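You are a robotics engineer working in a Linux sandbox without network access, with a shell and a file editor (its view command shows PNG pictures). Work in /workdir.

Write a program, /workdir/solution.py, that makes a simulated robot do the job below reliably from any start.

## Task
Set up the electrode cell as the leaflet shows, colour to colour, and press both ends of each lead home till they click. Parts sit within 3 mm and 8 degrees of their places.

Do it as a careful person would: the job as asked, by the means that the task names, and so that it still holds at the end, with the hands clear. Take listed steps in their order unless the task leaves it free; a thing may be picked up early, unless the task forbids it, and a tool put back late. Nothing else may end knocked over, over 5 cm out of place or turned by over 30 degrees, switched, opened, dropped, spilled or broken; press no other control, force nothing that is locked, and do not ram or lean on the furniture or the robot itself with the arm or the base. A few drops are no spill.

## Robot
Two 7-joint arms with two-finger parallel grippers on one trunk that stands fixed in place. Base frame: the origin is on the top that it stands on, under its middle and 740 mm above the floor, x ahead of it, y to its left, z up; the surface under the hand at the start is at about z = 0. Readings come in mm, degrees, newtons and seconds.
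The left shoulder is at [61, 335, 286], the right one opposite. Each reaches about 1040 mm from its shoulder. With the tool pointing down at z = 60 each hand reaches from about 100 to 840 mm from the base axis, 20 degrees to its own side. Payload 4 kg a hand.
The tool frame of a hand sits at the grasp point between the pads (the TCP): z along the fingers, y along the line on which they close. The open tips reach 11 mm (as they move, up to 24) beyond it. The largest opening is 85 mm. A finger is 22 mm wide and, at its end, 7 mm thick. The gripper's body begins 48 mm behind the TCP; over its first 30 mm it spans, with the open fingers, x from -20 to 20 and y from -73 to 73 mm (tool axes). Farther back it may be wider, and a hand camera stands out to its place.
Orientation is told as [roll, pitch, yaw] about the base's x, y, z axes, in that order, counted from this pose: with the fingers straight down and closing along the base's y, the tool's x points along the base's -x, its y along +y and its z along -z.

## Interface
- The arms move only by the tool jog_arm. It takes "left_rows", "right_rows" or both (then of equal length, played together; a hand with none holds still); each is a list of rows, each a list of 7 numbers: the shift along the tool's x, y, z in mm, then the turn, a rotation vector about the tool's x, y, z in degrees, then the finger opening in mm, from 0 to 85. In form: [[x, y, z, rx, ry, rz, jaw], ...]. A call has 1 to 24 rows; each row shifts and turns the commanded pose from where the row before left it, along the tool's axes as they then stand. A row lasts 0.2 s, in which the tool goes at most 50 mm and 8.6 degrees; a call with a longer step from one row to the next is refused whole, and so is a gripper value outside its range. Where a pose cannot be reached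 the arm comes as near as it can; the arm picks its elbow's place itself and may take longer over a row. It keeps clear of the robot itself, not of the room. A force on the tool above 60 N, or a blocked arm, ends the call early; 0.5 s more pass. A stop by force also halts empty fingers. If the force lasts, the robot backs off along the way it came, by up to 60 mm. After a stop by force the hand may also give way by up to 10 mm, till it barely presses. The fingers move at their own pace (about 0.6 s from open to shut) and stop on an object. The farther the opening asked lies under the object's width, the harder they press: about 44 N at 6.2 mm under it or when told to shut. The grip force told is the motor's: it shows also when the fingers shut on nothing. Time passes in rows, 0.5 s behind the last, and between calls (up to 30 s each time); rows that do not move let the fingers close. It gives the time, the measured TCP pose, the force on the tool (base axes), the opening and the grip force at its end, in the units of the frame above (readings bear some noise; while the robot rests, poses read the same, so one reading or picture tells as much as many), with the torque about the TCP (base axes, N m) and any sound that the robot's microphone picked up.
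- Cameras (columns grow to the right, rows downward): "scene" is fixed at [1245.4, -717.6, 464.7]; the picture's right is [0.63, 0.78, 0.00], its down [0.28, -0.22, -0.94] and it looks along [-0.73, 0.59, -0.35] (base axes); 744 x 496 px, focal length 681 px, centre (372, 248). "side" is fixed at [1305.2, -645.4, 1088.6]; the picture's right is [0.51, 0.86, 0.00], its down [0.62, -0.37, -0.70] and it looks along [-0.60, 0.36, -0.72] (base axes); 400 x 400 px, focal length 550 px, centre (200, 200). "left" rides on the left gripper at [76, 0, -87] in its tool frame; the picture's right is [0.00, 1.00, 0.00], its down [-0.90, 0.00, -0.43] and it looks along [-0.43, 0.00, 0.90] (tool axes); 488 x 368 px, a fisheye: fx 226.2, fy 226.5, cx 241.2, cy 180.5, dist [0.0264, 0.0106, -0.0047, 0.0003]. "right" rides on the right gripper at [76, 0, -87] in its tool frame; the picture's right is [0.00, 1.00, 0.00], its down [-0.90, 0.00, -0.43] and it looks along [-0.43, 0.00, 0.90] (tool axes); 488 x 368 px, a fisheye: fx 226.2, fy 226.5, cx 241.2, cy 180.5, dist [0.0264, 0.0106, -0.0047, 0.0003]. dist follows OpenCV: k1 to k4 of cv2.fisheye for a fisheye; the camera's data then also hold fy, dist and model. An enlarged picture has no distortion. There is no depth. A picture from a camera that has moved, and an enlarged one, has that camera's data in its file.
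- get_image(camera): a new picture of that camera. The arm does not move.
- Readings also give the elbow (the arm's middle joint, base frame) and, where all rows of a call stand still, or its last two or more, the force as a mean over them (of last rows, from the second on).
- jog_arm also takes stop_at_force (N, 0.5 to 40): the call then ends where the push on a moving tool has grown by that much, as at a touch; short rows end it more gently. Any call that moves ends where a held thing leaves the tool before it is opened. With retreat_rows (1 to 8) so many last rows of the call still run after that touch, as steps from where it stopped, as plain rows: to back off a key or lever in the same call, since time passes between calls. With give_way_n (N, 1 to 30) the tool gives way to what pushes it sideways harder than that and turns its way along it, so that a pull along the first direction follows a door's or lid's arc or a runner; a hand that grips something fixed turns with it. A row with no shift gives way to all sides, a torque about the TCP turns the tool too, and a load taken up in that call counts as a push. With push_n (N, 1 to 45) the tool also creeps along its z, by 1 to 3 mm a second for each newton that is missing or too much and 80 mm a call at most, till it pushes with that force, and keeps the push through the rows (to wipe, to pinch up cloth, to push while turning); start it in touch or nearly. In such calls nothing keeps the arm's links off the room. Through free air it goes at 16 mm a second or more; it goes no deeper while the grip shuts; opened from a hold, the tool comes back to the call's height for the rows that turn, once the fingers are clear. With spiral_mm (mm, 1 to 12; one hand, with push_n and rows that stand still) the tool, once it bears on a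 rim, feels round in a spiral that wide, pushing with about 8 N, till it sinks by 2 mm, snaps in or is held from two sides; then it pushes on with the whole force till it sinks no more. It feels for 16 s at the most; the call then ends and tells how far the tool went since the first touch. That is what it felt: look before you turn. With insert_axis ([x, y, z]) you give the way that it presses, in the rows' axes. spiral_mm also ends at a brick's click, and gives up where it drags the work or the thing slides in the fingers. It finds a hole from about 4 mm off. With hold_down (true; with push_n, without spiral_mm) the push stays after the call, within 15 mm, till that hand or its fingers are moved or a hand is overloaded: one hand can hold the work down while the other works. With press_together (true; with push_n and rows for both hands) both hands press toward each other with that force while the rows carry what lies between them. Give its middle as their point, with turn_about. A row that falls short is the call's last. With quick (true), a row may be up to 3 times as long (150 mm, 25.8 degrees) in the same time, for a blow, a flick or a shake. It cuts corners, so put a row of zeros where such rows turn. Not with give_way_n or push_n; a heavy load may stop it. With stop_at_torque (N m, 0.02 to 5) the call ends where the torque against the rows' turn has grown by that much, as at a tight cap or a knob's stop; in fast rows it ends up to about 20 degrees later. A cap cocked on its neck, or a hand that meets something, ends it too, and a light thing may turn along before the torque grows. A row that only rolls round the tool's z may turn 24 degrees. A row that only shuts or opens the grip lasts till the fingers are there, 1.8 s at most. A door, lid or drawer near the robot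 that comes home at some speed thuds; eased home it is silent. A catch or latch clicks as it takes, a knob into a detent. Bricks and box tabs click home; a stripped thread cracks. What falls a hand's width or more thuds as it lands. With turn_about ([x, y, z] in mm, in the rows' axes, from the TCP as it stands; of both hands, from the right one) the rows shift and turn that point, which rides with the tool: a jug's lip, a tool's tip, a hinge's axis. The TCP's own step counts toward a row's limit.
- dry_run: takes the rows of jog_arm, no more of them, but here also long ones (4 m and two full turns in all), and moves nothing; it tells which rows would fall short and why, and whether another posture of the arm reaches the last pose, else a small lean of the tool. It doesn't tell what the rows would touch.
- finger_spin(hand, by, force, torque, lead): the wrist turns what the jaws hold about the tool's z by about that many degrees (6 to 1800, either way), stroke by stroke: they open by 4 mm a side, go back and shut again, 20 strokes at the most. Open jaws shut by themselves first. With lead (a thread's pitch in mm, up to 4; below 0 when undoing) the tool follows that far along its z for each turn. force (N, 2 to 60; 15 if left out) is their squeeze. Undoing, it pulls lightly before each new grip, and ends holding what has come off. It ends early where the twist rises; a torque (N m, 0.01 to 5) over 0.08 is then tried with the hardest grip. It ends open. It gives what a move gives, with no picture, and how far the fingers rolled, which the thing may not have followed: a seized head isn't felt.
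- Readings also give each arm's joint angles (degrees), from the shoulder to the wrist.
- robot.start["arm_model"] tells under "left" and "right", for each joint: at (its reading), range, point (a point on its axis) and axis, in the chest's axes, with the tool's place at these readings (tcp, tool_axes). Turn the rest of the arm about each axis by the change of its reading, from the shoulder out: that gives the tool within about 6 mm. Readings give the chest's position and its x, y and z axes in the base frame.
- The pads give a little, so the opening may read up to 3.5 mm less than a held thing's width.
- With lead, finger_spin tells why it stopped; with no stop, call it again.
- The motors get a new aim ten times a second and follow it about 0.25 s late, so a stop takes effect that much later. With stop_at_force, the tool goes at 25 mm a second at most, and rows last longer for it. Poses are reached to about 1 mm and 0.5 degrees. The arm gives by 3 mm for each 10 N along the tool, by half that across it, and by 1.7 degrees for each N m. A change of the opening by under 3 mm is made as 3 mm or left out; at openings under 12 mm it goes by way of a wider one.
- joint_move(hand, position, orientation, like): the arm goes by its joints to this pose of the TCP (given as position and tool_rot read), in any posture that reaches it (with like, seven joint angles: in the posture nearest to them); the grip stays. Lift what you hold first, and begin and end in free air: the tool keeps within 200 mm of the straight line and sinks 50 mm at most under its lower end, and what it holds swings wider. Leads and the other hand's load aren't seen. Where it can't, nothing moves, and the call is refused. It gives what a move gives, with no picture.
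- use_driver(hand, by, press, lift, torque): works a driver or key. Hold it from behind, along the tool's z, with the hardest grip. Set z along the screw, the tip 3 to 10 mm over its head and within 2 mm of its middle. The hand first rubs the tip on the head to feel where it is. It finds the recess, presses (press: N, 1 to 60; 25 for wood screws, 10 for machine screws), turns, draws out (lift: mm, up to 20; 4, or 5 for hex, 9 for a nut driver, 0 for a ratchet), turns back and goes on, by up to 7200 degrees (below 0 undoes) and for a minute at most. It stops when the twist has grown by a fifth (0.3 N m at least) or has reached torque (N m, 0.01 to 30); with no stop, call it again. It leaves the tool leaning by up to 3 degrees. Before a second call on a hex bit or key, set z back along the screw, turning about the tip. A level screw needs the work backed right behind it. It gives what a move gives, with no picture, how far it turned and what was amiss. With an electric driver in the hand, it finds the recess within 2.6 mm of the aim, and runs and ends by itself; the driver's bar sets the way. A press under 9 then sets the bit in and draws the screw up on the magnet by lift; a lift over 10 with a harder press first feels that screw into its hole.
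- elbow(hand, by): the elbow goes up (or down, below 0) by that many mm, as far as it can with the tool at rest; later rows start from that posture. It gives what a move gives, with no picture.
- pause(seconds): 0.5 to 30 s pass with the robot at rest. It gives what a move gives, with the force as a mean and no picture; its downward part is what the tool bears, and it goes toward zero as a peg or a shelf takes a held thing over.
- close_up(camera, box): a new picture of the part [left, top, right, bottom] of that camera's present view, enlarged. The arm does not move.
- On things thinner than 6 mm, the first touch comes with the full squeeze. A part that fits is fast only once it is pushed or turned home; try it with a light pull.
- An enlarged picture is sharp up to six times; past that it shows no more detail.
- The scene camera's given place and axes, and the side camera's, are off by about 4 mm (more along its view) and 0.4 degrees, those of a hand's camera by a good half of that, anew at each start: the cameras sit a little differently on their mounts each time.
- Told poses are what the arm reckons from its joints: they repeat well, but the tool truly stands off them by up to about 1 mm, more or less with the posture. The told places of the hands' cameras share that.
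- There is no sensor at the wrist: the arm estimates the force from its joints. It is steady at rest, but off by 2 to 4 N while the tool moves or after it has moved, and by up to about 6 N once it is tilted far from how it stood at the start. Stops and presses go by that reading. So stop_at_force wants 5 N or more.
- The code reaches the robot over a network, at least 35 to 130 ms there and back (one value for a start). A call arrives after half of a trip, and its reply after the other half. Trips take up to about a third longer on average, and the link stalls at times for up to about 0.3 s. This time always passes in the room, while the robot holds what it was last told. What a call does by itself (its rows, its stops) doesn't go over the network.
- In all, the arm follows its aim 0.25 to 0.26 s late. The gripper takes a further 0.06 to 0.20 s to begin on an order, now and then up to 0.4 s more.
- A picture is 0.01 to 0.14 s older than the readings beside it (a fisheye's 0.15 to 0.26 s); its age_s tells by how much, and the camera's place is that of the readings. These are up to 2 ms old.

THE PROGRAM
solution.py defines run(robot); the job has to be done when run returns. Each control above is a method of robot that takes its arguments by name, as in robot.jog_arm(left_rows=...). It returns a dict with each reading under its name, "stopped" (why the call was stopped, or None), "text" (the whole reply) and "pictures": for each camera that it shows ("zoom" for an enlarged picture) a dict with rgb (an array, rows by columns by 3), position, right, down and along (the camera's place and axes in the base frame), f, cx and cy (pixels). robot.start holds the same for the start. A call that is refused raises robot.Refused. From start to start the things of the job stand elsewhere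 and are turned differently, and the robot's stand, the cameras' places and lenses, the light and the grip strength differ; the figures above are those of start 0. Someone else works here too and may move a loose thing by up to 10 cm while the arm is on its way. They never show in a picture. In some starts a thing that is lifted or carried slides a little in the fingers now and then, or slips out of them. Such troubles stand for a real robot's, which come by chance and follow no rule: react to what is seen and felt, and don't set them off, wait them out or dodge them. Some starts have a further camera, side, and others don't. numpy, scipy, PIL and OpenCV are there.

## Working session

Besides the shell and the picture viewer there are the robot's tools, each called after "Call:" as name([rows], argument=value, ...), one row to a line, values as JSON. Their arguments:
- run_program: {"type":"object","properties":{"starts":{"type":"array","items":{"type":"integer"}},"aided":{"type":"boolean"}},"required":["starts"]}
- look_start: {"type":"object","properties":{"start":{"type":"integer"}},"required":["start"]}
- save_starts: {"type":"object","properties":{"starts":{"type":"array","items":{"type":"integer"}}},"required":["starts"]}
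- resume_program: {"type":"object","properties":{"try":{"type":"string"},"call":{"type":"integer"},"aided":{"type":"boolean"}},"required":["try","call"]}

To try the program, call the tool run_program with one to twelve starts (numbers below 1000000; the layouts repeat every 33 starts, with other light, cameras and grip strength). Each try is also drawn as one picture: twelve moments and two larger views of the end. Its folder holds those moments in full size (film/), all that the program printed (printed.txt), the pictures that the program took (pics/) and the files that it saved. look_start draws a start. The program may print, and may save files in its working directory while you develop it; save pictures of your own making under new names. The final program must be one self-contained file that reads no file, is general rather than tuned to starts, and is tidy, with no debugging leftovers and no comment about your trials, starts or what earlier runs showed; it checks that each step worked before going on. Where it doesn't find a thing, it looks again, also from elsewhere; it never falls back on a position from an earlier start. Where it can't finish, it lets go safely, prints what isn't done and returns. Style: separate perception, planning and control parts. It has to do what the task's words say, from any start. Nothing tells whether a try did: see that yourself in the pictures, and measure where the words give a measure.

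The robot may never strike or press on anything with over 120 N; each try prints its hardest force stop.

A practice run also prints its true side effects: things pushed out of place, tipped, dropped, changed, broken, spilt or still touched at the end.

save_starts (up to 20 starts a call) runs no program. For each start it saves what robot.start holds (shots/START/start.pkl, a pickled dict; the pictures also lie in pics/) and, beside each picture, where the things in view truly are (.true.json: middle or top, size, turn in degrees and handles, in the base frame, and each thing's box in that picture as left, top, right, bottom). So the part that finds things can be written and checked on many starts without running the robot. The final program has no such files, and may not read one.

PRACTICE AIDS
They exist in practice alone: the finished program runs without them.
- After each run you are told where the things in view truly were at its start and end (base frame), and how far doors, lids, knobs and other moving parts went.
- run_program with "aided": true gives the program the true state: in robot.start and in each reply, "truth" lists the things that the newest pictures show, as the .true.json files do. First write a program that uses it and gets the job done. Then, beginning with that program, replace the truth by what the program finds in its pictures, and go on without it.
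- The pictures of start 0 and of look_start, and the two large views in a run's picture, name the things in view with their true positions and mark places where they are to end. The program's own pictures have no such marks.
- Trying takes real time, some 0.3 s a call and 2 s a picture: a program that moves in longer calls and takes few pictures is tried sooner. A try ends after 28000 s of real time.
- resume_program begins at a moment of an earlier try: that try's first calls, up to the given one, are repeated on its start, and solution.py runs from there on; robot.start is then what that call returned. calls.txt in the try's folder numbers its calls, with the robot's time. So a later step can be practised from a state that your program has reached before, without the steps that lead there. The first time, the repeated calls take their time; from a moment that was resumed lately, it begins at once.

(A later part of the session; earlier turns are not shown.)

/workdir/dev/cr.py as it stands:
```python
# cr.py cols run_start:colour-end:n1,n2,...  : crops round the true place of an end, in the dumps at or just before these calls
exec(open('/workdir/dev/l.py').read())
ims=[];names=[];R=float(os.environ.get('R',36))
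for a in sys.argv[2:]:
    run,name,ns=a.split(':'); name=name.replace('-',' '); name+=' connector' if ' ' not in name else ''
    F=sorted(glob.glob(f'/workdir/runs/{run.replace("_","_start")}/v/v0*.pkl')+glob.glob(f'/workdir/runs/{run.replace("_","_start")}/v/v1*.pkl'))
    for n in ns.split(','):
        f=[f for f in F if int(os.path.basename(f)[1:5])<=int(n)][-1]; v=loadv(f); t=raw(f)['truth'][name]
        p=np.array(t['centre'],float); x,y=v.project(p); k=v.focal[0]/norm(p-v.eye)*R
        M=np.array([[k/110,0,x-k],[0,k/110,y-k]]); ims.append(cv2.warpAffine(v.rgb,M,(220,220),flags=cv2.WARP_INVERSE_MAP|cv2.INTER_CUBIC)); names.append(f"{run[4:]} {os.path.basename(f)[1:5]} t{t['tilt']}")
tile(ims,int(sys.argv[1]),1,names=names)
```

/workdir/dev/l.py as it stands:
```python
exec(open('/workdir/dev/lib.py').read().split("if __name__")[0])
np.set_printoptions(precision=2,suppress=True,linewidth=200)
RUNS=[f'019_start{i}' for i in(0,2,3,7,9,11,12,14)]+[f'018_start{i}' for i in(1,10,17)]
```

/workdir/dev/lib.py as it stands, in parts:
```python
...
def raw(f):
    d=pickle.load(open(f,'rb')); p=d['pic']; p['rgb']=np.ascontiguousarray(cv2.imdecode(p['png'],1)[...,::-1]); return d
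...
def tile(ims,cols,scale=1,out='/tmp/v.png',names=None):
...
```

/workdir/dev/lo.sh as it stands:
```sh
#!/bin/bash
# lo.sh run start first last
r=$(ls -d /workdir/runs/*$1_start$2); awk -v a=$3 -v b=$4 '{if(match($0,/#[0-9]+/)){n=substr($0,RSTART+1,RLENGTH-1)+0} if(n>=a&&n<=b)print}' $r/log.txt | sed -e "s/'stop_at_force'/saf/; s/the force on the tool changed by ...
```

```bash
cd /workdir && F="share|ends|plan_|refine|park|let_go|put_down"; echo == 181; dev/lo.sh 067 181 371 963 | grep "^>" | grep -vE "share|park|let_go|refine|plan_fetch|inspect " | cut -c1-150 | grep -v "ends.*\]  *\[" | head -90
```

```text
== 181
>#371 inspect_end red connector = True [ 525.  -236.7    9.7]z[0.02, -0.02, 1.0]y-151.0 d[-65.7  87.    3.4] true#371 [521, -239, 11] y-153 t1 cpu5
>      ends ['blue connector'] {'green connector'} [177, 23, 22]
>      ends ['blue connector'] {'green connector'} [177, 23, 22]
> #383 inspect_end blue connector = True [483.8   2.    6.4]z[0.9, -0.44, 0.04]y64.0 d[-0.1 -0.2 -0.4] true#383 [485, 4, 8] y65 t90 cpu6
> #383 plan_install blue connector = Plan(20.0 tilt -60 G[ 0.9 21.3 -2.2] to [ 470.6 -101.9  147.3]z[0.0, -0.0, 1.0]y-178.3) 
>  #392 take blue connector  
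>  #401 put_down blue connector  
> #401 fetch blue connector  
>      ends ['blue connector'] {'green connector'} [157, 176, 14]
>      ends ['blue connector'] {'green connector'} [157, 176, 14]
> #414 inspect_end blue connector = True [ 410.2 -251.     6.8]z[0.97, 0.26, 0.0]y105.2 d[8.5 5.5 0.2] true#414 [409, -249, 10] y104 t91 cpu5
> #414 plan_install blue connector = Plan(inf) 
>  #423 take blue connector  
>  #432 put_down blue connector  
> #432 fetch blue connector  
>      ends ['blue connector'] {'green connector'} [127, 138, 169]
> #441 inspect_end blue connector = True [ 638.7 -331.4    6. ]z[-0.07, 1.0, 0.05]y-174.3 d[-3.4 -0.4 -1.2] true#441 [635, -331, 9] y-173 t90 
> #441 plan_install blue connector = Plan(28.3 tilt -60 G[10.8 18.6 -4.1] to [ 470.6 -101.9  147.3]z[0.0, -0.0, 1.0]y-148.3) 
>  #450 take blue connector  
>  #459 put_down blue connector  
> #459 fetch blue connector  
>      ends ['blue connector'] {'green connector'} [94, 0, 202]
>      ends ['blue connector'] {'green connector'} [94, 0, 202]
> #472 inspect_end blue connector = True [ 706.3 -326.8    6.1]z[-0.72, 0.68, -0.12]y-154.0 d[ 4.1  2.9 -0.1] true#472 [704, -326, 11] y-140 t92 cpu5
> #472 plan_install blue connector = Plan(11.6 tilt -45 G[17.9  6.   4.4] to [ 470.6 -101.9  147.3]z[0.0, -0.0, 1.0]y66.7) cpu4
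> #481 take blue connector  
> #487 lay_out blue connector  
>  #491 sight blue connector = [-5.5  1.6 18.1]z[-0.73, 0.0, -0.68]y26.5 
>   sight moved [4.6 1.6 0.6] 2deg err [ 0.1 -2. ] true tilt 7 believed 2
>     press [ 0.5 -0.  -0. ] 4.5:0 3.6:2 3.6:5 3.5:8
>     press [-0.5  0.1  0. ] 4.0:0 3.8:3 3.7:7
>     press [0.  0.2 0. ] 4.5:0 3.9:0 3.7:4 3.7:6 3.6:9
>     press [ 0.8 -0.  -0. ] 4.5:0 3.7:1 3.5:4 3.4:6
>     press [-0.6  0.3  0. ] 3.7:2 3.6:6 3.5:7 3.4:10 3.4:12 3.3:15 3.2:17 3.2:19 3.1:23
> #538 insert blue connector TROUBLE the blue connector doesn't go in true#538 [471, -94, 170] y100 t7
>  #542 sight blue connector = [-7.3  1.  19.8]z[-0.73, 0.0, -0.68]y26.4 
>   sight moved [-1.8 -0.6  1.6] 0deg err [ 1.7 -1.4] true tilt 5 believed 0
>     press [ 0.1 -0.1 -0. ] 4.2:0 3.8:2 3.8:5 3.6:7
>     press [-0.5  0.3  0. ] 4.7:0 4.1:3 4.0:5 3.9:6 3.7:9
>     press [ 0.4 -0.4 -0. ] 4.2:0 3.7:2 3.6:6 3.5:8
>     press [-0.4  0.1  0. ] 3.8:0 3.0:0 2.0:2 0.7:4 0.2:4 -0.9:7
>     press [-0.2  0.3  0. ] 10.4:7 9.8:9 9.1:11 8.0:13 4.5:11!
> #586 insert blue connector = True 
> #599 check blue connector = False [ 472.3 -103.6  148.2]z[-0.0, -0.0, 1.0]y156.5  true#599 [354, -57, 10] y-60 t84 
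>#599 attempt blue connector TROUBLE the blue connector isn't in its seat true#599 [354, -57, 10] y-60 t84
> #611 check blue connector = False [ 472.3 -103.6  148.2]z[-0.0, -0.0, 1.0]y156.5  true#611 [354, -57, 10] y-60 t84 
>      ends ['blue plug', 'blue connector'] {'green connector', 'blue plug'} [225, 86, 84]
>      ends ['blue connector'] {'green connector', 'blue plug', 'blue connector'} THREADED {'blue connector'} [182, 0, 0]
>      ends ['blue connector'] {'green connector', 'blue plug', 'blue connector'} THREADED {'blue connector'} [182, 0, 0]
> #632 inspect_end blue connector = True [328.4 -66.    6.2]z[-0.9, -0.43, -0.08]y91.1 d[-143.8   37.6 -142.1] true#632 [354, -57, 10] y-60 t84 cpu13
>  #641 take blue connector  
>  #650 put_down blue connector  
> #650 fetch blue connector  
>      ends ['blue connector'] {'green connector', 'blue plug'} THREADED {'blue connector'} [256, 262, 212]
> #659 inspect_end blue connector = True [ 610.3 -285.6    7.8]z[0.92, 0.4, 0.0]y-66.5 d[28.4 10.8 -0.7] true#659 [611, -289, 7] y-65 t86 cpu4
> #659 plan_install blue connector = Plan(14.5 tilt 90 G[ -7.8 -20.6   1.5] to [ 470.6 -101.9  147.3]z[0.0, -0.0, 1.0]y26.7) 
> #668 take blue connector  
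>     press [ 0.1 -0.1 -0. ] 8.6:0 8.1:1 8.0:0 7.6:1 7.4:2 6.9:3 6.4:4 6.6:6 6.3:6
>  #687 unthread   
> #688 lay_out blue connector  
>  #701 sight blue connector = [-2.1 -0.2 22. ]z[1.0, 0.0, -0.01]y89.9 
>   sight moved [-1.4 -0.2 -0.1] 0deg err [ 0.3 -0.9] true tilt 3 believed 0
>     press [ 0.5 -0.2 -0. ] 4.6:0 3.5:1 1.9:1 0.5:2 -1.1:2
>     press [ 0.8 -0.2 -0. ] 10.2:2 7.9:2 5.8:2 4.5:3 2.1:2 -0.0:2
> #716 insert blue connector TROUBLE the blue connector doesn't go in true#716 [474, -100, 174] y34 t3
>  #729 sight blue connector = [-2.2 -0.4 22. ]z[1.0, 0.0, -0.01]y90.0 
>   sight moved [-0.1 -0.2  0. ] 0deg err [-0.   0.1] true tilt 3 believed 0
>     press [-0.   0.2  0. ] 4.1:0 2.7:0 0.5:1 -0.7:1
>     press [-0.3  0.1  0. ] 10.6:1 8.2:1 6.9:1 4.6:1 2.6:1 0.9:2 -1.2:1
> #744 insert blue connector TROUBLE the blue connector doesn't go in true#744 [474, -99, 176] y34 t3
>  #758 sight blue connector = [-2.2 -0.5 22.1]z[1.0, 0.0, -0.01]y90.0 
>   sight moved [-0. -0.  0.] 0deg err [ 1.6 -0.2] true tilt 3 believed 0
>     press [ 0.5  0.  -0. ] 4.5:0 2.8:1 1.2:1 -0.3:1
>     press [0.3 0.1 0. ] 11.0:1 8.7:1 7.3:0 5.0:1 3.1:1 0.9:0 -1.2:1
> #773 insert blue connector TROUBLE the blue connector doesn't go in true#773 [474, -100, 176] y29 t2
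>#775 attempt blue connector TROUBLE the blue connector doesn't go in true#775 [474, -100, 176] y28 t3
>#784 put_down blue connector  
>      ends ['green connector'] {'blue plug'} THREADED {'blue connector'} [295, 211, 16]
> #793 inspect_end green connector = True [ 400.2 -348.8    6.4]z[0.45, 0.89, -0.02]y150.8 d[ 0.3 -1.4  0.8] true#793 [398, -348, 10] y154 t90 cpu4
> #793 plan_install green connector = Plan(6.4 tilt -90 G[21.6  6.5  9.5] to [ 444.1 -130.4  147.4]z[0.01, -0.01, 1.0]y-108.2) 
> #802 take green connector  
> #806 lay_out green connector  
>  #816 sight green connector = [ 9.5 -0.1 22.4]z[-1.0, 0.0, 0.0]y90.6 
>   sight moved [ 0.5 -0.1  0.1] 0deg err [-71.9 -64.7] true tilt 1 believed 0
>     press [-0.   0.3  0. ] 3.9:0 2.8:0 1.9:0 0.1:-0 -1.3:0
>     press [ 0.  -0.2 -0. ] 10.0:0 8.0:1 5.9:0 3.9:0 1.5:1 -0.7:1
> #831 insert green connector TROUBLE the green connector doesn't go in true#831 [442, -135, 173] y-107 t1
>  #841 sight green connector = [ 9.9  0.1 22.5]z[-1.0, 0.0, 0.0]y90.4 
>   sight moved [0.4 0.2 0.1] 0deg err [-71.5 -64.7] true tilt 1 believed 0
>     press [-0.   0.1  0. ] 4.9:0 4.5:1 3.9:3 3.5:5 3.0:7
```

```bash
cd /workdir && dev/lo.sh 067 181 580 592 | grep -v "share" | cut -c1-200; echo == 155; dev/lo.sh 067 155 422 872 | grep "^>" | grep -vE "share|park|let_go|refine|plan_fetch|inspect |put_down|ends|fetch" | cut -c1-150 | head -70
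```

```text
  #580 t932.8 r1 [453.1, -102.1, 155.9] [1, -48, -5] F [0.2, -0.3, 10.0] o 14.4  ['heard: snap']
>     press [-0.2  0.3  0. ] 10.4:7 9.8:9 9.1:11 8.0:13 4.5:11!
  #582 t934.8 r1 [452.8, -103.0, 156.3] [0, -47, -5] F [0.7, -0.2, 1.7] o 14.4  
  #583 t936.3 r1 [451.9, -102.8, 156.5] [0, -47, -5] F [-0.7, -0.8, 0.1] o 20.8  
  #584 t937.5 r3 [437.6, -101.5, 169.7] [0, -47, -5] F [0.4, -0.1, -2.2] o 20.4  
  #585 t938.4 r1 [415.0, -100.1, 190.5] [1, -47, -5] F [0.1, -0.4, -1.8] o 20.8  
  #586 t939.6 r1 [415.2, -100.2, 190.2] [0, -47, -5] F [-0.4, -0.5, -1.5] o 44.8  
>  #586 let_go blue connector  [ 472.3 -103.6  148.2]z[-0.0, -0.0, 1.0]y156.5  true#586 [420, -100, 147] y-109 t64 
> #586 insert blue connector = True 
  #587 t941.2 l1 [299.8, 270.2, 500.0] [0, 0, 60] F [-0.6, -1.3, 1.0] o 85.2  
> #587 park   
  #588 t945.4 r17 [423.6, -100.5, 242.4] [25, 0, -113] F [-0.2, 0.4, -0.7] o 44.8  
  #592 t949.4 r8 [454.9, -77.2, 249.0] [16, -8, -152] F [0.4, -0.5, -0.9] o 44.8  
== 155
>#422 shake_out blue  cpu7
>#431 inspect_end blue connector = True [ 318.7 -315.7    7.6]z[0.83, 0.56, 0.05]y123.7 d[-20.7  18.7   0.1] true#431 [317, -312, 7] y124 t90 
>#443 inspect_end green connector = True [ 408.3 -358.2    6.5]z[-1.0, 0.05, 0.04]y88.4 d[-0.1  0.1 -0.4] true#443 [408, -354, 6] y87 t87 cpu5
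>#455 inspect_end red connector = True [ 574.9 -299.2    6.4]z[0.9, -0.43, 0.09]y63.7 d[0.3 0.1 0.8] true#455 [577, -295, 7] y66 t90 cpu5
> #464 inspect_end blue connector = True [ 319.1 -315.9    8.4]z[0.86, 0.49, 0.13]y120.6 d[ 0.4 -0.2  0.8] true#464 [317, -312, 7] y124 t90 
> #464 plan_install blue connector = Plan(12.3 tilt 45 G[ 2.3 20.2  3.8] to [ 469.9 -106.7  147. ]z[0.01, -0.01, 1.0]y10.5) 
>  #473 take blue connector  
> #491 inspect_end blue connector = True [ 341.1 -298.7    6.7]z[0.92, 0.37, 0.1]y111.9 d[ 0.9  0.9 -2.3] true#491 [340, -294, 7] y114 t90 cpu6
> #491 plan_install blue connector = Plan(10.7 tilt 45 G[-0.5 20.   5.5] to [ 469.9 -106.7  147. ]z[0.01, -0.01, 1.0]y0.5) 
> #499 take blue connector TROUBLE something is under the fingers true#499 [340, -294, 7] y119 t90
>#499 attempt blue connector TROUBLE something is under the fingers true#499 [340, -294, 7] y119 t90
> #511 check blue connector = False [ 341.8 -298.     6.7]z[0.92, 0.38, 0.1]y112.0  true#511 [340, -294, 7] y119 t90 
> #524 inspect_end blue connector = True [ 341.9 -298.1    7. ]z[0.87, 0.47, -0.13]y118.9 d[ 0.1 -0.1  0.3] true#524 [340, -294, 7] y119 t90 cpu10
> #524 plan_install blue connector = Plan(11.3 tilt -45 G[-1.5 18.8  4.3] to [ 469.9 -106.7  147. ]z[0.01, -0.01, 1.0]y-4.5) 
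> #533 take blue connector  
> #539 lay_out blue connector  
> REFUSED joint_move was refused: it found no way there; nothing moved
> REFUSED joint_move was refused: it found no way there; nothing moved
> REFUSED joint_move was refused: it found no way there; nothing moved
> REFUSED joint_move was refused: it found no way there; nothing moved
>  #550 sight blue connector = [-12.    0.4  15.4]z[-0.62, 0.0, -0.79]y93.6 
>   sight moved [-2.   0.4 -0.5] 7deg err [ 0.4 -0.3] true tilt 7 believed 7
>  #554 sight blue connector = [-12.4   1.5  15.7]z[-0.6, -0.0, -0.8]y93.7 
>   sight moved [-0.4  1.   0.3] 1deg err [ 1.2 -1. ] true tilt 0 believed 1
>     press [-0.1 -0.3 -0. ] 4.0:0 2.9:-1 1.9:1 1.3:3 0.4:4 -0.8:6
>     press [ 0.8  0.2 -0. ] 10.5:6 10.0:7 9.5:9 5.1:6!
> #572 insert blue connector = True 
> #577 check blue connector = True [ 469.  -105.8  147.1]z[0.0, -0.02, 1.0]y-4.4 d[-1.6  0.5 -1. ] true#577 [471, -107, 148] y-46 t1 
>#577 attempt blue connector  cpu19
> #591 inspect_end green connector = True [ 408.2 -358.3    6.6]z[-1.0, 0.06, 0.0]y86.3 d[-0.1 -0.1  0.1] true#591 [409, -354, 6] y86 t88 cpu6
> #591 plan_install green connector = Plan(9.6 tilt -90 G[-14.1 -17.   11.5] to [ 443.8 -133.7  147.2]z[0.0, 0.01, 1.0]y-84.5) cpu3
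> #600 take green connector  
>     press [-0.3  0.6 -0. ] 4.5:1 4.3:-0 3.6:-1 2.9:0 1.8:2 1.3:4 0.7:2 0.3:3 -0.1:4
>  #625 unthread   
> #626 lay_out green connector  
>  #636 sight green connector = [ 9.2 -0.2 21.9]z[-1.0, 0.0, -0.0]y-90.2 
>   sight moved [-1.1 -0.2 -1.4] 0deg err [-2.9  3.1] true tilt 4 believed 0
> #640 insert green connector TROUBLE something is in the hand's way true#640 [445, -138, 169] y-95 t3
>     no route right [ 424.7 -120.4  183.5] [ 456.5 -151.3  182.5]
> #640 insert green connector TROUBLE the hand finds no way true#640 [445, -138, 169] y-95 t3
>     no route right [ 424.7 -120.4  183.5] [ 453.2 -153.3  182.6]
> #640 insert green connector TROUBLE the hand finds no way true#640 [445, -138, 169] y-95 t3
>#641 attempt green connector TROUBLE the hand finds no way true#641 [445, -138, 169] y-95 t3
> #663 check green connector = False [ 406.1 -358.1   10.3]z[-1.0, 0.07, 0.01]y86.4  true#663 [411, -374, 10] y-89 t90 
> #672 inspect_end green connector = True [ 410.8 -374.6    6.2]z[-0.99, 0.02, -0.12]y24.2 d[  4.8 -16.5  -4.2] true#672 [411, -374, 10] y-89 t90 cpu5
>  #681 take green connector  
> #703 inspect_end green connector = True [ 512.8 -249.7    6.6]z[-0.85, -0.53, -0.02]y122.1 d[-6.7 10.  -1.6] true#703 [511, -246, 8] y121 t90 cpu10
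> #703 plan_install green connector = Plan(12.8 tilt -90 G[  4.5 -18.4 -10.5] to [ 443.8 -133.7  147.2]z[0.0, 0.01, 1.0]y-39.5) 
> #712 take green connector  
>     press [-1.2  0.   0. ] 7.0:2 6.4:2 5.6:2 5.6:3 5.4:4 4.8:5 4.5:5 4.3:5 4.1:7
>  #736 unthread   
> #737 lay_out green connector  
>  #741 sight green connector = [-11.4  -1.5  18.2]z[-1.0, -0.0, 0.01]y-90.1 
>   sight moved [-1.1 -1.5 -2. ] 1deg err [-0.  -0.5] true tilt 1 believed 1
>     press [ 0.7 -0.2 -0. ] 4.0:0 3.2:1 2.2:2 3.0:7
>     press [ 0.  -0.2  0. ] 4.3:0 3.1:0 3.4:3 3.0:5 3.0:7
>     press [ 0.   0.8 -0. ] 4.1:0 3.4:0 3.3:2 3.2:6 3.1:8
>     press [-0.5 -0.2  0. ] 4.5:0 4.3:2 4.2:4 4.1:9
>     press [ 0.3  0.4 -0. ] 3.4:-1 2.0:3 1.7:6 2.9:9 2.8:12 2.7:14 2.5:17 2.3:19 -2.7:9
>     press [ 0.2  1.5 -0. ] 8.6:9 5.5:11 2.6:9 1.2:9 0.5:13 0.4:16 -10.0:0
> #796 insert green connector TROUBLE the green connector doesn't go in true#796 [404, -102, 103] y-9 t111
>#797 attempt green connector TROUBLE the green connector has slid to the edge of the pads true#797 [404, -102, 103] y-9 t111
> #820 inspect_end red connector = True [ 574.8 -299.8    6.1]z[0.91, -0.4, 0.09]y66.2 d[-0.1 -0.6 -0.3] true#820 [577, -295, 7] y66 t90 cpu5
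> #820 plan_install red connector = Plan(13.2 tilt 60 G[-1.7 21.4 -0.1] to [ 470.  -133.2  147.2]z[0.0, -0.01, 1.0]y-134.5) 
>  #830 take red connector  
> #848 inspect_end red connector = True [ 578.4 -300.3    6. ]z[0.63, -0.78, -0.03]y39.2 d[-0.8 -1.9 -1.1] true#848 [581, -296, 7] y39 t90 
> #848 plan_install red connector = Plan(12.7 tilt 60 G[-2.6 20.9 -0.3] to [ 470.  -133.2  147.2]z[0.0, -0.01, 1.0]y-134.5) 
> #858 take red connector  
> #863 lay_out red connector  
>  #868 sight red connector EXC RuntimeError('dev limit') ['<genexpr>:1730', 'follow:1654', 'jog:1647', 'call:2654']
```

```bash
cd /workdir && python3 - <<'EOF'
exec(open('/workdir/dev/l.py').read())
ims=[];names=[]
for run,ns in (('181',(491,542,590,591)),('162',(105,114,117,141))):
    F=sorted(glob.glob(f'/workdir/runs/067_start{run}/v/v0*.pkl'))
    for n in ns:
        f=[f for f in F if int(os.path.basename(f)[1:5])<=n][-1]; im=raw(f)['pic']['rgb']; ims.append(cv2.resize(im,(330,330),interpolation=cv2.INTER_AREA)); names.append(os.path.basename(f)[1:20])
tile(ims,4,1,names=names)
EOF
```

```text
(no output)
```

View /tmp/v.png

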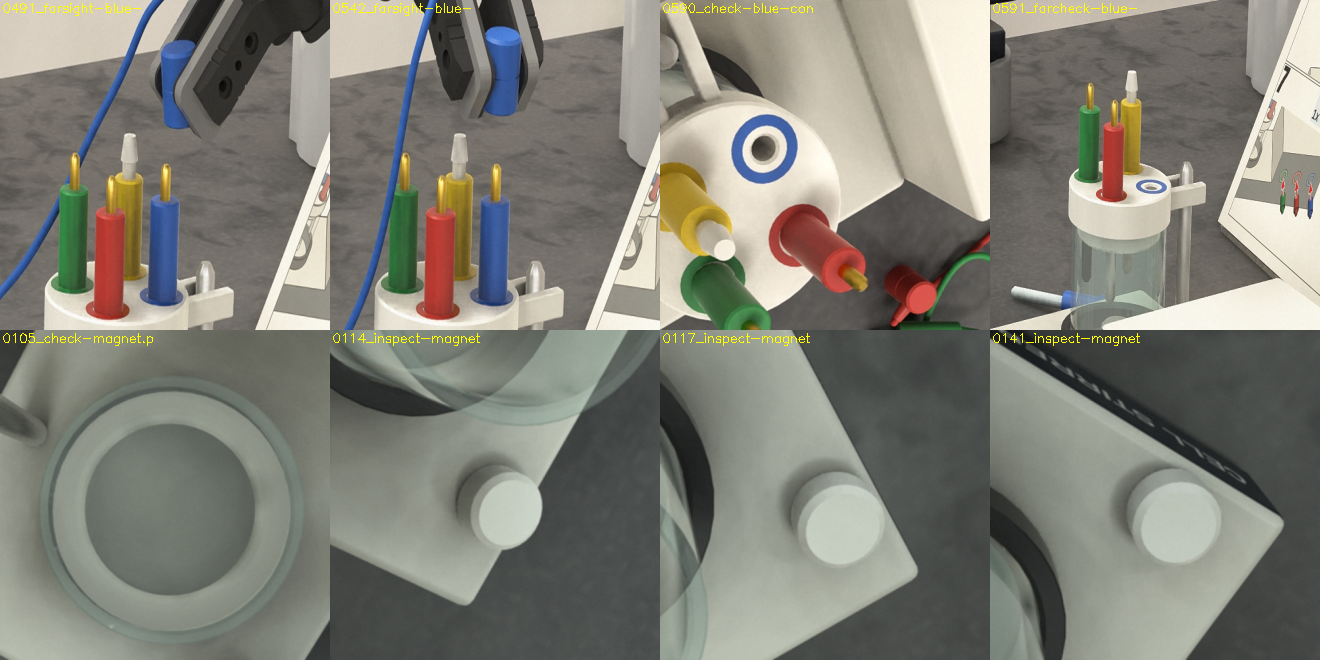

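```bash
cd /workdir && for s in 170 148 183 152 159; do echo == $s; grep "^>" runs/067_start$s/log.txt | grep -E "^>#.*(attempt|shake)|plan_install.*(conn|plug)|plan_hoist| hoist|insert.*TROUBLE|unthread" | grep -v "attempt [a-z]* *electrode *\(cpu.*\)\?$" | sed -E 's/ to \[.*//; s/true#[0-9]+//; s/connector/c/g; s/TROUBLE/T/; s/plan_install/pi/; s/^> *//; s/  +/ /g' | cut -c1-100 | tr '\n' ';' | cut -c1-2600; echo; done; dev/lo.sh 067 162 108 120 | grep "^>" | cut -c1-120
```

```text
== 170
#86 attempt glass ;#116 attempt magnet ;#145 attempt lid ;#305 shake_out green cpu7;#350 pi blue c = Plan(13.2 tilt 60 G[ 2.8 21.3 -0.1];#380 pi blue c = Plan(16.9 tilt 60 G[ 8.1 19.7 -2.2];#407 pi blue c = Plan(15.0 tilt 60 G[ 4.7 20.5 -0.3];#459 attempt blue c cpu24;#471 pi green c = Plan(8.4 tilt -90 G[-15.8 -15.6 9.5];#500 unthread ;#501 attempt green c T the green c has slipped out [298, 317, 11] y-73 t90;#561 attempt green c T the hand finds no way [298, 317, 11] y-73 t90;#570 pi red c = Plan(13.3 tilt -90 G[ -0.2 21. -10.5];#597 pi red c = Plan(12.6 tilt -75 G[-5.2 21.5 -4.6];#651 attempt red c cpu16;#682 pi green c = Plan(13.5 tilt -90 G[19. -2.1 9.5];#683 attempt green c T the hand finds no way [298, 317, 11] y-73 t90;#708 attempt green c T the hand finds no way [298, 317, 11] y-73 t90;#731 pi green c = Plan(16.6 tilt -90 G[20.2 -1.1 9.5];#733 attempt green c T the hand finds no way [298, 317, 11] y-73 t90;#757 attempt green c T the hand finds no way [298, 317, 11] y-73 t90;#780 pi green c = Plan(17.0 tilt -90 G[20.4 -1.2 9.5];#781 attempt green c T the hand finds no way [298, 317, 11] y-73 t90;#805 attempt green c T the hand finds no way [298, 317, 11] y-73 t90;#868 pi green c = Plan(inf) ;#900 pi green c = Plan(9.0 tilt -30 G[ -6.4 -14.9 11.6];#912 attempt green c T the fingers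 don't hold the green c [574, -254, 6] y-171 t90;#933 pi green c = Plan(10.0 tilt -75 G[ -6.6 -19.4 15. ];#970 attempt green c cpu11;#986 attempt green plug EXC RuntimeError('dev limit') ['look:1819', 'picture:1757', 'rest:1708', 'ca;

== 148
#87 attempt glass ;#118 attempt magnet ;#146 attempt lid ;#313 shake_out green cpu6;#374 pi blue c = Plan(inf) ;#380 plan_hoist blue c = Hoist(8.2 at [646. -16. 26.6] hang 52;#394 hoist blue c ;#406 pi blue c = Plan(11.0 tilt 60 G[ 0.7 21.4 -0.1];#456 attempt blue c cpu17;#468 pi green c = Plan(4.5 tilt -90 G[19.8 4. 9.5];#510 attempt green c cpu6;#522 pi red c = Plan(inf) ;#528 plan_hoist red c = Hoist(inf) ;#561 plan_hoist red c = Hoist(8.3 at [ 722.7 -279. 23. ] hang 56;#565 attempt red c T the red c isn't where it was [695, -253, 9] y-119 t88;#592 plan_hoist red c = Hoist(8.4 at [ 726.5 -280.9 23. ] hang 60;#606 hoist red c ;#684 attempt red c T the fingers don't hold the red c [504, -258, 8] y-174 t102;#709 attempt red c T the red c isn't where it was [504, -258, 8] y-174 t102;#767 attempt red c T the red c isn't where it was [396, -301, 9] y156 t106;#818 pi red c = Plan(inf) ;#824 plan_hoist red c = Hoist(6.3 at [ 636.9 -268.5 37. ] hang 76;#838 hoist red c ;#865 plan_hoist red c = Hoist(7.5 at [ 652.8 -326.5 23.5] hang 56;#880 hoist red c ;#905 pi red c = Plan(75.2 tilt 90 G[20.8 -8.2 -8.5];#920 attempt red c EXC RuntimeError('dev limit') ['<genexpr>:1730', 'follow:1654', 'jog:1647', 'call;

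== 183
#86 attempt glass ;#117 attempt magnet ;#145 attempt lid ;#314 shake_out blue cpu7;#476 attempt blue c T the blue c isn't found [749, -416, -205] y-160 t59;#507 shake_out blue cpu5;#532 pi blue c = Plan(inf) ;#562 pi blue c = Plan(inf) ;#568 plan_hoist blue c = Hoist(4.2 at [ 409.9 -282.5 42.3] hang 60;#578 hoist blue c T the fingers don't hold the cable [399, -294, 10] y-46 t90;#578 attempt blue c T the fingers don't hold the cable [399, -294, 10] y-46 t90;#590 pi green c = Plan(6.8 tilt -75 G[ 0.2 21. -6.9];#632 attempt green c cpu8;#645 pi red c = Plan(8.3 tilt -60 G[ 7.3 20.1 -2.2];#680 unthread ;#712 attempt red c cpu11;#737 pi blue c = Plan(inf) ;#743 plan_hoist blue c = Hoist(5.3 at [ 419.7 -300.4 40.9] hang 52;#753 hoist blue c T the fingers don't hold the cable [400, -296, 9] y-49 t89;#753 attempt blue c T the fingers don't hold the cable [400, -296, 9] y-49 t89;#774 pi blue c = Plan(inf) ;#780 plan_hoist blue c = Hoist(33.9 at [ 387.6 -292.1 27.3] hang 80;#820 pi blue c = Plan(inf) ;#826 plan_hoist blue c = Hoist(13.2 at [ 505.9 -342.3 23. ] hang 152;#842 hoist blue c ;#855 pi blue c = Plan(18.0 tilt -75 G[-7. 18.7 14.9];#885 pi blue c = Plan(18.3 tilt -30 G[-4.8 15.4 11.5];#906 insert blue c T something is in the hand's way [523, -102, 159] y-41 t21;#973 attempt blue c T the blue c isn't in its seat [530, -115, 118] y87 t84;#994 pi blue c = Plan(inf) ;#997 plan_hoist blue c = Hoist(inf) ;#997 attempt blue c T the hand can't get at the blue c [530, -115, 118] y87 t84;#1020 shake_out blue EXC RuntimeError('dev limit') ['go:1666', 'follow:1654', 'jog:1647', 'call:2654;

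== 152
#86 attempt glass ;#143 attempt magnet cpu7;#194 attempt lid cpu5;#363 shake_out red cpu8;#417 pi blue c = Plan(inf) ;#423 plan_hoist blue c = Hoist(8.2 at [ 600.7 -297.6 57. ] hang 100;#454 pi blue c = Plan(29.9 tilt 60 G[ 3.9 20.9 -2.2];#481 pi blue c = Plan(17.9 tilt -60 G[ 6.2 20.3 -0.3];#558 attempt blue c cpu30;#577 pi green c = Plan(28.4 tilt 90 G[ -4.9 21.5 -10.5];#605 pi green c = Plan(8.3 tilt 75 G[ 0.6 21. -4.9];#617 attempt green c T the green c has slipped out [552, -332, 358] y-75 t52;#644 pi green c = Plan(24.6 tilt 90 G[18.6 -5.2 -0.5];#650 plan_hoist green c = Hoist(6.1 at [ 528. -179.2 69.1] hang 80;#665 hoist green c ;#680 pi green c = Plan(8.1 tilt -75 G[18.8 -9.1 3.1];#689 attempt green c T something is under the fingers [697, -294, 7] y30 t90;#710 pi red c = Plan(20.0 tilt -90 G[ 12. -15.4 -10.5];#741 pi red c = Plan(4.5 tilt -75 G[ 8.8 -19. -4.9];#749 attempt red c T something is under the fingers [569, -333, 9] y-16 t90;#770 pi red c = Plan(5.0 tilt 90 G[ 7.6 -17.9 -10.5];#812 attempt red c cpu8;#842 pi green c = Plan(inf) ;#848 plan_hoist green c = Hoist(6.5 at [ 679.7 -214. 75.2] hang 116;#863 hoist green c ;#878 pi green c = Plan(6.9 tilt 90 G[ 12.1 14.6 -10.5];#887 attempt green c EXC RuntimeError('dev limit') ['<genexpr>:1730', 'follow:1654', 'jog:1647', 'ca;

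== 159
#86 attempt glass ;#121 attempt magnet ;#196 attempt lid cpu6;#341 plan_hoist green plug = Hoist(12.6 at [ 764.8 -250.6 23. ] hang 220;#358 hoist green plug ;#358 shake_out green cpu7;#412 plan_hoist green plug = Hoist(5.1 at [ 574.1 -279. 27.5] hang 128;#427 hoist green plug ;#427 shake_out green cpu11;#498 shake_out green cpu7;#541 pi blue c = Plan(inf) ;#572 pi blue c = Plan(7.0 tilt -90 G[-9.8 19.8 9.5];#620 attempt blue c cpu24;#632 pi green c = Plan(17.2 tilt -90 G[ -4.9 21.5 -10.5];#664 pi green c = Plan(7.1 tilt -90 G[-11.9 18.6 -8.5];#677 attempt green c T the load is caught [389, -256, 7] y-137 t93;#698 pi green c = Plan(5.2 tilt -15 G[-4.6 0. 21.3];#739 attempt green c cpu9;#759 pi red c = Plan(9.1 tilt 45 G[-3.3 19. 4.8];#790 pi red c = Plan(6.5 tilt -75 G[-5.6 20.2 -4.9];#839 attempt red c cpu20;#863 pi green plug = Plan(11.3 tilt 75 G[ 12.9 -18.5 3. ];#890 pi green plug = Plan(4.6 tilt -90 G[ 7. -19.3 9. ];#936 attempt green plug cpu10;#949 pi red plug = Plan(6.2 tilt 75 G[10.3 19.4 4.9];#987 attempt red plug EXC RuntimeError('dev limit') ['go:1666', 'follow:1654', 'jog:1647', 'call:265;

>      share 0.26
>      share 0.50
>      share 0.38
>      share 0.50
>      share 0.31
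> #117 inspect magnet = False 
>      share 0.38
> #120 inspect magnet = False 
```

```bash
cd /workdir && sed -n 1,175p src/b_view.py | grep -v '^$' | head -150
```

```text
# ======================================================================================
# Perception
# ======================================================================================
HUES = {"red": 2, "green": 133, "blue": -139, "yellow": 50}
# What the inside of an outline is like against its outside: a view's layer, and a gain.
LOOKS = {"light": (0, 4.0), "dark": (0, -4.0), "pale": (0, 12.0), "dim": (0, -12.0),
         **{colour: (i + 1, 3.0) for i, colour in enumerate(HUES)}}
def optics(picture):
    """Focal lengths, centre and fisheye distortion of the camera that took a picture."""
    return (np.array([picture["f"], picture.get("fy", picture["f"])]), np.array([picture["cx"], picture["cy"]]),
            picture["dist"] if picture.get("model") == "fisheye" else None)
def camera_pose(picture):
    return pose(picture["position"], frame(picture["along"], picture["right"]))
def project(v, focal, centre, dist):
    """Pixel places of points in a camera's frame."""
    if dist is None:
        return centre + focal * v[..., :2] / np.maximum(v[..., 2:], 1e-3)
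    r = np.maximum(np.hypot(v[..., :1], v[..., 1:2]), 1e-9)
    t = np.arctan2(r, v[..., 2:])
    return centre + focal * v[..., :2] / r * t * np.polyval([*dist[::-1], 1], t * t)
def colour_cast(rgb):
    """The colour of grey, which most of the room is."""
    pixels = rgb[::3, ::3].reshape(-1, 3).astype(np.float32)
    pixels = pixels[(pixels.min(1) > 30) & (pixels.max(1) < 245)]
    return np.median(pixels / pixels.mean(1, keepdims=True), 0)
class View:
    """A picture with its camera, split into layers: brightness, and how much of each colour."""
    def __init__(self, picture, correction, cast):
        self.camera = correction @ camera_pose(picture)
        self.eye = origin(self.camera)
        self.focal, self.centre, self.dist = optics(picture)
        self.size = np.array(picture["rgb"].shape[1::-1])
        self.screen = []                                  # solids that are known to hide things from it
        r, g, b = cv2.split(cv2.GaussianBlur(picture["rgb"].astype(np.float32) / np.float32(cast), (0, 0), 0.7))
        bright = np.maximum(np.maximum(r, g), b) + 10
        u, v = (r - (g + b) / 2) / bright, (g - b) * 0.866 / bright
        layers = [(r + g + b) / 3]
        for hue in HUES.values():
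            c, s, _ = np.float32(heading(hue))
            layers.append(np.clip((u * c + v * s - 1.3 * abs(v * c - u * s) - 0.08) / 0.3, 0, 1))
        self.layers = np.array(layers)
    def move(self, by):
        self.camera, self.eye = shifted(self.camera, by), self.eye + by
    def project(self, points):
        return project((points - self.eye) @ self.camera[:3, :3], self.focal, self.centre, self.dist) - 0.5
    def shows(self, points, margin=2):
        pixels = self.project(points)
        inside = ((pixels > margin) & (pixels < self.size - 1 - margin)).all(-1)
        return inside & ~Obstacles(self.screen, -np.inf).hides(points, self.eye) if self.screen else inside
    def sample(self, layer, points):
        pixels = self.project(points)
        places = np.broadcast_arrays(layer, pixels[..., 1], pixels[..., 0])
        return ndimage.map_coordinates(self.layers, places, order=1, mode="nearest")
# ---- Models: lists of convex parts, each given by its corners and its looks ----
def disc(centre, radius, normal=Z):
    R = frame(normal, [0.3, 0.5, 0.1])
    return centre + radius * heading(np.arange(0, 360, 10 if radius > 10 else 20)) @ R.T
def rod(a, b, radius, end_radius=None):
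    a, b = np.array(a, float), np.array(b, float)
    return np.r_[disc(a, radius, b - a), disc(b, end_radius or radius, b - a)]
def block(xs, ys, zs):
    return np.stack(grid(xs, ys, zs), -1)
def outline(model, eye, count):
    """About so many points on a model's outlines: places, outward directions and looks."""
    R = frame(model[0][0].mean(0) - eye, [0.3, 0.5, 0.1])
    loops = []
    for corners, _ in model:
        v = (corners - eye) @ R
        flat = v[:, :2] / v[:, 2:]
        order = cv2.convexHull(np.float32(flat * 1000), returnPoints=False).ravel()
        order = np.r_[order, order[0]]
        loops.append((corners[order], flat[order], np.r_[0, np.cumsum(norm(np.diff(flat[order], axis=0)))]))
    step = sum(length[-1] for _, _, length in loops) / count
    places, tangents, parts = [], [], []
    for i, (corners, _, length) in enumerate(loops):
        s = np.arange(step / 2, length[-1], step)
        k = np.searchsorted(length, s) - 1
        side = corners[k + 1] - corners[k]
        places.append(corners[k] + side * ((s - length[k]) / (length[k + 1] - length[k]))[:, None])
        tangents.append(side)
        parts.append(np.full(len(s), i))
    places, tangents, parts = map(np.concatenate, (places, tangents, parts))
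    looks = np.array([LOOKS[name] for _, name in model])[parts]
    v = (places - eye) @ R
    keep = np.ones(len(places), bool)
    for i, (_, flat, _) in enumerate(loops):              # parts that look alike merge
        alike = np.flatnonzero((looks == LOOKS[model[i][1]]).all(1) & (parts != i))
        side, off = unit(np.diff(flat, axis=0)), (v[alike, :2] / v[alike, 2:])[:, None] - flat[:-1]
        keep[alike] &= (side[:, 0] * off[..., 1] - side[:, 1] * off[..., 0] < -0.002).any(1)
    return places[keep], unit(np.cross(tangents, places - eye))[keep], looks[keep]
def find_edges(view, places, outward, looks, reach):
    """How far outward of each place its edge lies in the picture, and how clear it is (0 to 1)."""
    pixel = norm(places - view.eye) / view.focal[0]
    step = np.maximum(reach / 6, 0.9 * pixel)
    s = np.arange(-8, 9) * step[:, None]
    values = view.sample(looks[:, :1], places[:, None] + s[..., None] * outward[:, None])
    inner, outer = values[:, :-2], values[:, 2:]
    drop = (inner - outer) * looks[:, 1:]
    contrast = np.tanh(drop / np.where(looks[:, :1] == 0, (inner + outer) / 2 + 15, 1))[:, 1:-1]
    before, at, after = drop[:, :-2], drop[:, 1:-1], drop[:, 2:]
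    contrast = np.where((at >= before) & (at > after), np.maximum(contrast, 0), 0)
    best = (np.arange(len(places)), (contrast * np.exp(-(np.arange(-6, 7) / 6) ** 2)).argmax(1))
    fine = (after - before)[best] / np.maximum(2 * (2 * at - before - after)[best], 1e-6)
    return s[:, 2:-2][best] + np.clip(fine, -0.5, 0.5) * step, contrast[best], pixel
def fit(model, views, guess, spread, reaches, axes=np.eye(3), count=160):
    """Move a model from a guess onto its edges in the views. Gives the pose and the share of the
    outline that the views bear out.
    The spread tells how far off the guess may be, along and about the axes. The edges are sought
    within each of the reaches in turn.
    """
    spread = np.array(spread) * np.r_[1, 1, 1, np.radians([1, 1, 1])]
    T, moved, share = guess, np.zeros(6), 0.0
    for reach in reaches:
        rows = []
        for view in views:
            places, outward, looks = outline(model, carry(invert(T), view.eye), count)
            places, outward = carry(T, places), outward @ T[:3, :3].T
            seen = view.shows(places)
            places, outward = places[seen], outward[seen]
            rows.append(np.column_stack([outward @ axes, np.cross(places - origin(T), outward) @ axes,
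                                         *find_edges(view, places, outward, looks[seen], reach)]))
        rows = np.concatenate(rows)
        J, (off, clear, pixel) = rows[:, :6] * spread, rows[:, 6:].T
        width, change = np.maximum(reach / 3, pixel), np.zeros(6)
        for _ in range(4):
            weight = clear / (1 + ((off - J @ change) / width) ** 2) ** 2 / (3 * width) ** 2
            change = np.linalg.solve(J.T * weight @ J + np.eye(6), J.T * weight @ off - moved)
        moved += change
        shift, twist = (change * spread).reshape(2, 3) @ axes.T
        T = pose(origin(T) + shift, turn(unit(twist), np.degrees(norm(twist))) @ T[:3, :3])
        share = (clear * np.exp(-((off - J @ change) / (1.5 * width)) ** 2)).sum() / max(len(rows), 0.6 * count)
    return T, share
def best_fit(model, views, guesses, spread, reach, axes=np.eye(3)):
    """The best fit from several guesses, whose outlines may be up to the reach off."""
    pixel = min(norm(origin(guesses[0]) - view.eye) / view.focal[0] for view in views)
    reaches = np.geomspace(reach, max(2 * pixel, 1.2), 8)
    if len(guesses) > 3:
        shares = [fit(model, views, T, spread, reaches[:3], axes, 80)[1] for T in guesses]
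        guesses = [guesses[i] for i in np.argsort(shares)[::-1][:max(3, len(guesses) // 6)]]
    return max((fit(model, views, T, spread, reaches, axes) for T in guesses), key=lambda found: found[1])
```

```bash
cd /workdir && dev/lo.sh 067 170 484 501 | grep -v "share" | cut -c1-190; grep -h -B1 "unthread" runs/0[56]*/log.txt | grep -c unthread; for f in $(grep -l unthread runs/0[56]*/log.txt); do echo $f $(grep "^>" $f | grep -A6 "unthread" | grep -E "press|unthread|lay_out|insert|attempt" | sed -E 's/true#.*//; s/connector/c/g; s/^> *//; s/  +/ /g; s/press \[.*\]/p/' | cut -c1-70 | tr '\n' ';' | cut -c1-420); done
```

```text
  #484 t838.1 r18 [439.5, -285.4, 589.6] [-10, -89, -33] F [0.7, 3.0, -1.0] o 14.4  
  #485 t839.4 l1 [300.0, 269.5, 499.4] [0, 0, 60] F [-2.2, -1.1, 1.1] o 40.7  
  #486 t843.1 l15 [485.5, -242.7, 521.7] [177, 70, -120] F [-1.2, -2.8, -0.6] o 40.7  
  #487 t846.1 l12 [460.1, -293.0, 541.1] [177, 70, -120] F [0.6, -3.0, -0.1] o 40.3 {saf: 6.0} 
  #488 t847.4 l1 [460.0, -293.1, 542.1] [177, 70, -120] F [0.5, -2.6, 0.0] o 0.4  
  #489 t848.3 l1 [460.1, -292.9, 541.1] [177, 70, -120] F [0.6, -2.9, -0.2] o 0.4  
  #490 t849.1 l1 [459.8, -293.0, 540.1] [177, 70, -120] F [0.6, -2.8, 0.4] o 0.4  
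  #491 t850.0 l1 [459.8, -293.3, 539.5] [177, 70, -120] F [0.7, -3.0, 1.0] o 0.4  
  #492 t850.8 l1 [459.6, -293.6, 538.7] [177, 70, -120] F [0.5, -2.9, 1.7] o 0.4  
  #493 t851.7 l1 [459.1, -293.6, 537.5] [177, 70, -120] F [0.1, -2.6, 2.1] o 0.4  
  #494 t852.7 l1 [459.7, -293.0, 537.4] [177, 70, -120] F [-0.8, -3.4, 4.5] o 0.4  
  #495 t853.5 l1 [459.4, -293.6, 536.7] [177, 70, -120] F [-1.4, -3.2, 5.5] o 0.4  
  #496 t854.4 l1 [460.1, -293.7, 535.7] [177, 70, -120] F [-1.4, -2.9, 4.3] o 0.4  
  #497 t855.2 l1 [460.7, -293.7, 532.8] [177, 70, -120] F [-0.4, -2.9, -0.3] o 0.4  ['heard: thud', 'STOP 1 (right hand): the held thing left the tool; the commanded pose is now the measured
>     press [ 1.3  0.4 -0. ] 7.0:-0 6.0:0 5.4:1 4.6:2 3.4:2 3.3:4 2.6:5 1.6:4 -1.3:-0!
  #498 t856.4 l1 [460.5, -293.7, 532.8] [177, 70, -120] F [-0.3, -3.2, -0.3] o 40.3  
  #499 t857.9 l4 [483.4, -243.1, 520.6] [177, 70, -120] F [-3.1, -1.7, 0.4] o 40.3  
  #500 t862.8 l21 [299.3, 270.8, 499.1] [0, 0, 120] F [-1.3, -1.5, -1.0] o 40.3  
>   #500 park   
>  #500 unthread   
  #501 t867.0 r18 [439.5, -286.4, 350.7] [-14, -89, -28] F [-1.8, 3.5, 2.6] o 6.1  ['heard: thud, thud']
> #501 lay_out green connector TROUBLE the green connector has slipped out true#501 [298, 317, 11] y-73 t90
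>#501 attempt green connector TROUBLE the green connector has slipped out true#501 [298, 317, 11] y-73 t90
8
runs/060_start122/log.txt #824 unthread ;#825 lay_out green c ;
runs/060_start126/log.txt #957 unthread ;#958 lay_out red c ;
runs/067_start155/log.txt #625 unthread ;#626 lay_out green c ;#736 unthread ;#737 lay_out green c ;
runs/067_start158/log.txt #420 unthread ;#421 lay_out blue c TROUBLE the blue c has slipped out ;#421 attempt blue c TROUBLE the blue c has slipped out ;
runs/067_start170/log.txt #500 unthread ;#501 lay_out green c TROUBLE the green c has slipped out ;#501 attempt green c TROUBLE the green c has slipped out ;
runs/067_start181/log.txt #687 unthread ;#688 lay_out blue c ;
runs/067_start183/log.txt #680 unthread ;#681 lay_out red c ;
```

```bash
cd /workdir && R=40 python3 dev/cr.py 6 067_170:green:465,468,471,476 067_158:blue:382,385,388,391,395 067_155:green:585,588,591,697,700,703 067_183:red:639,642,645
```

```text
(no output)
```

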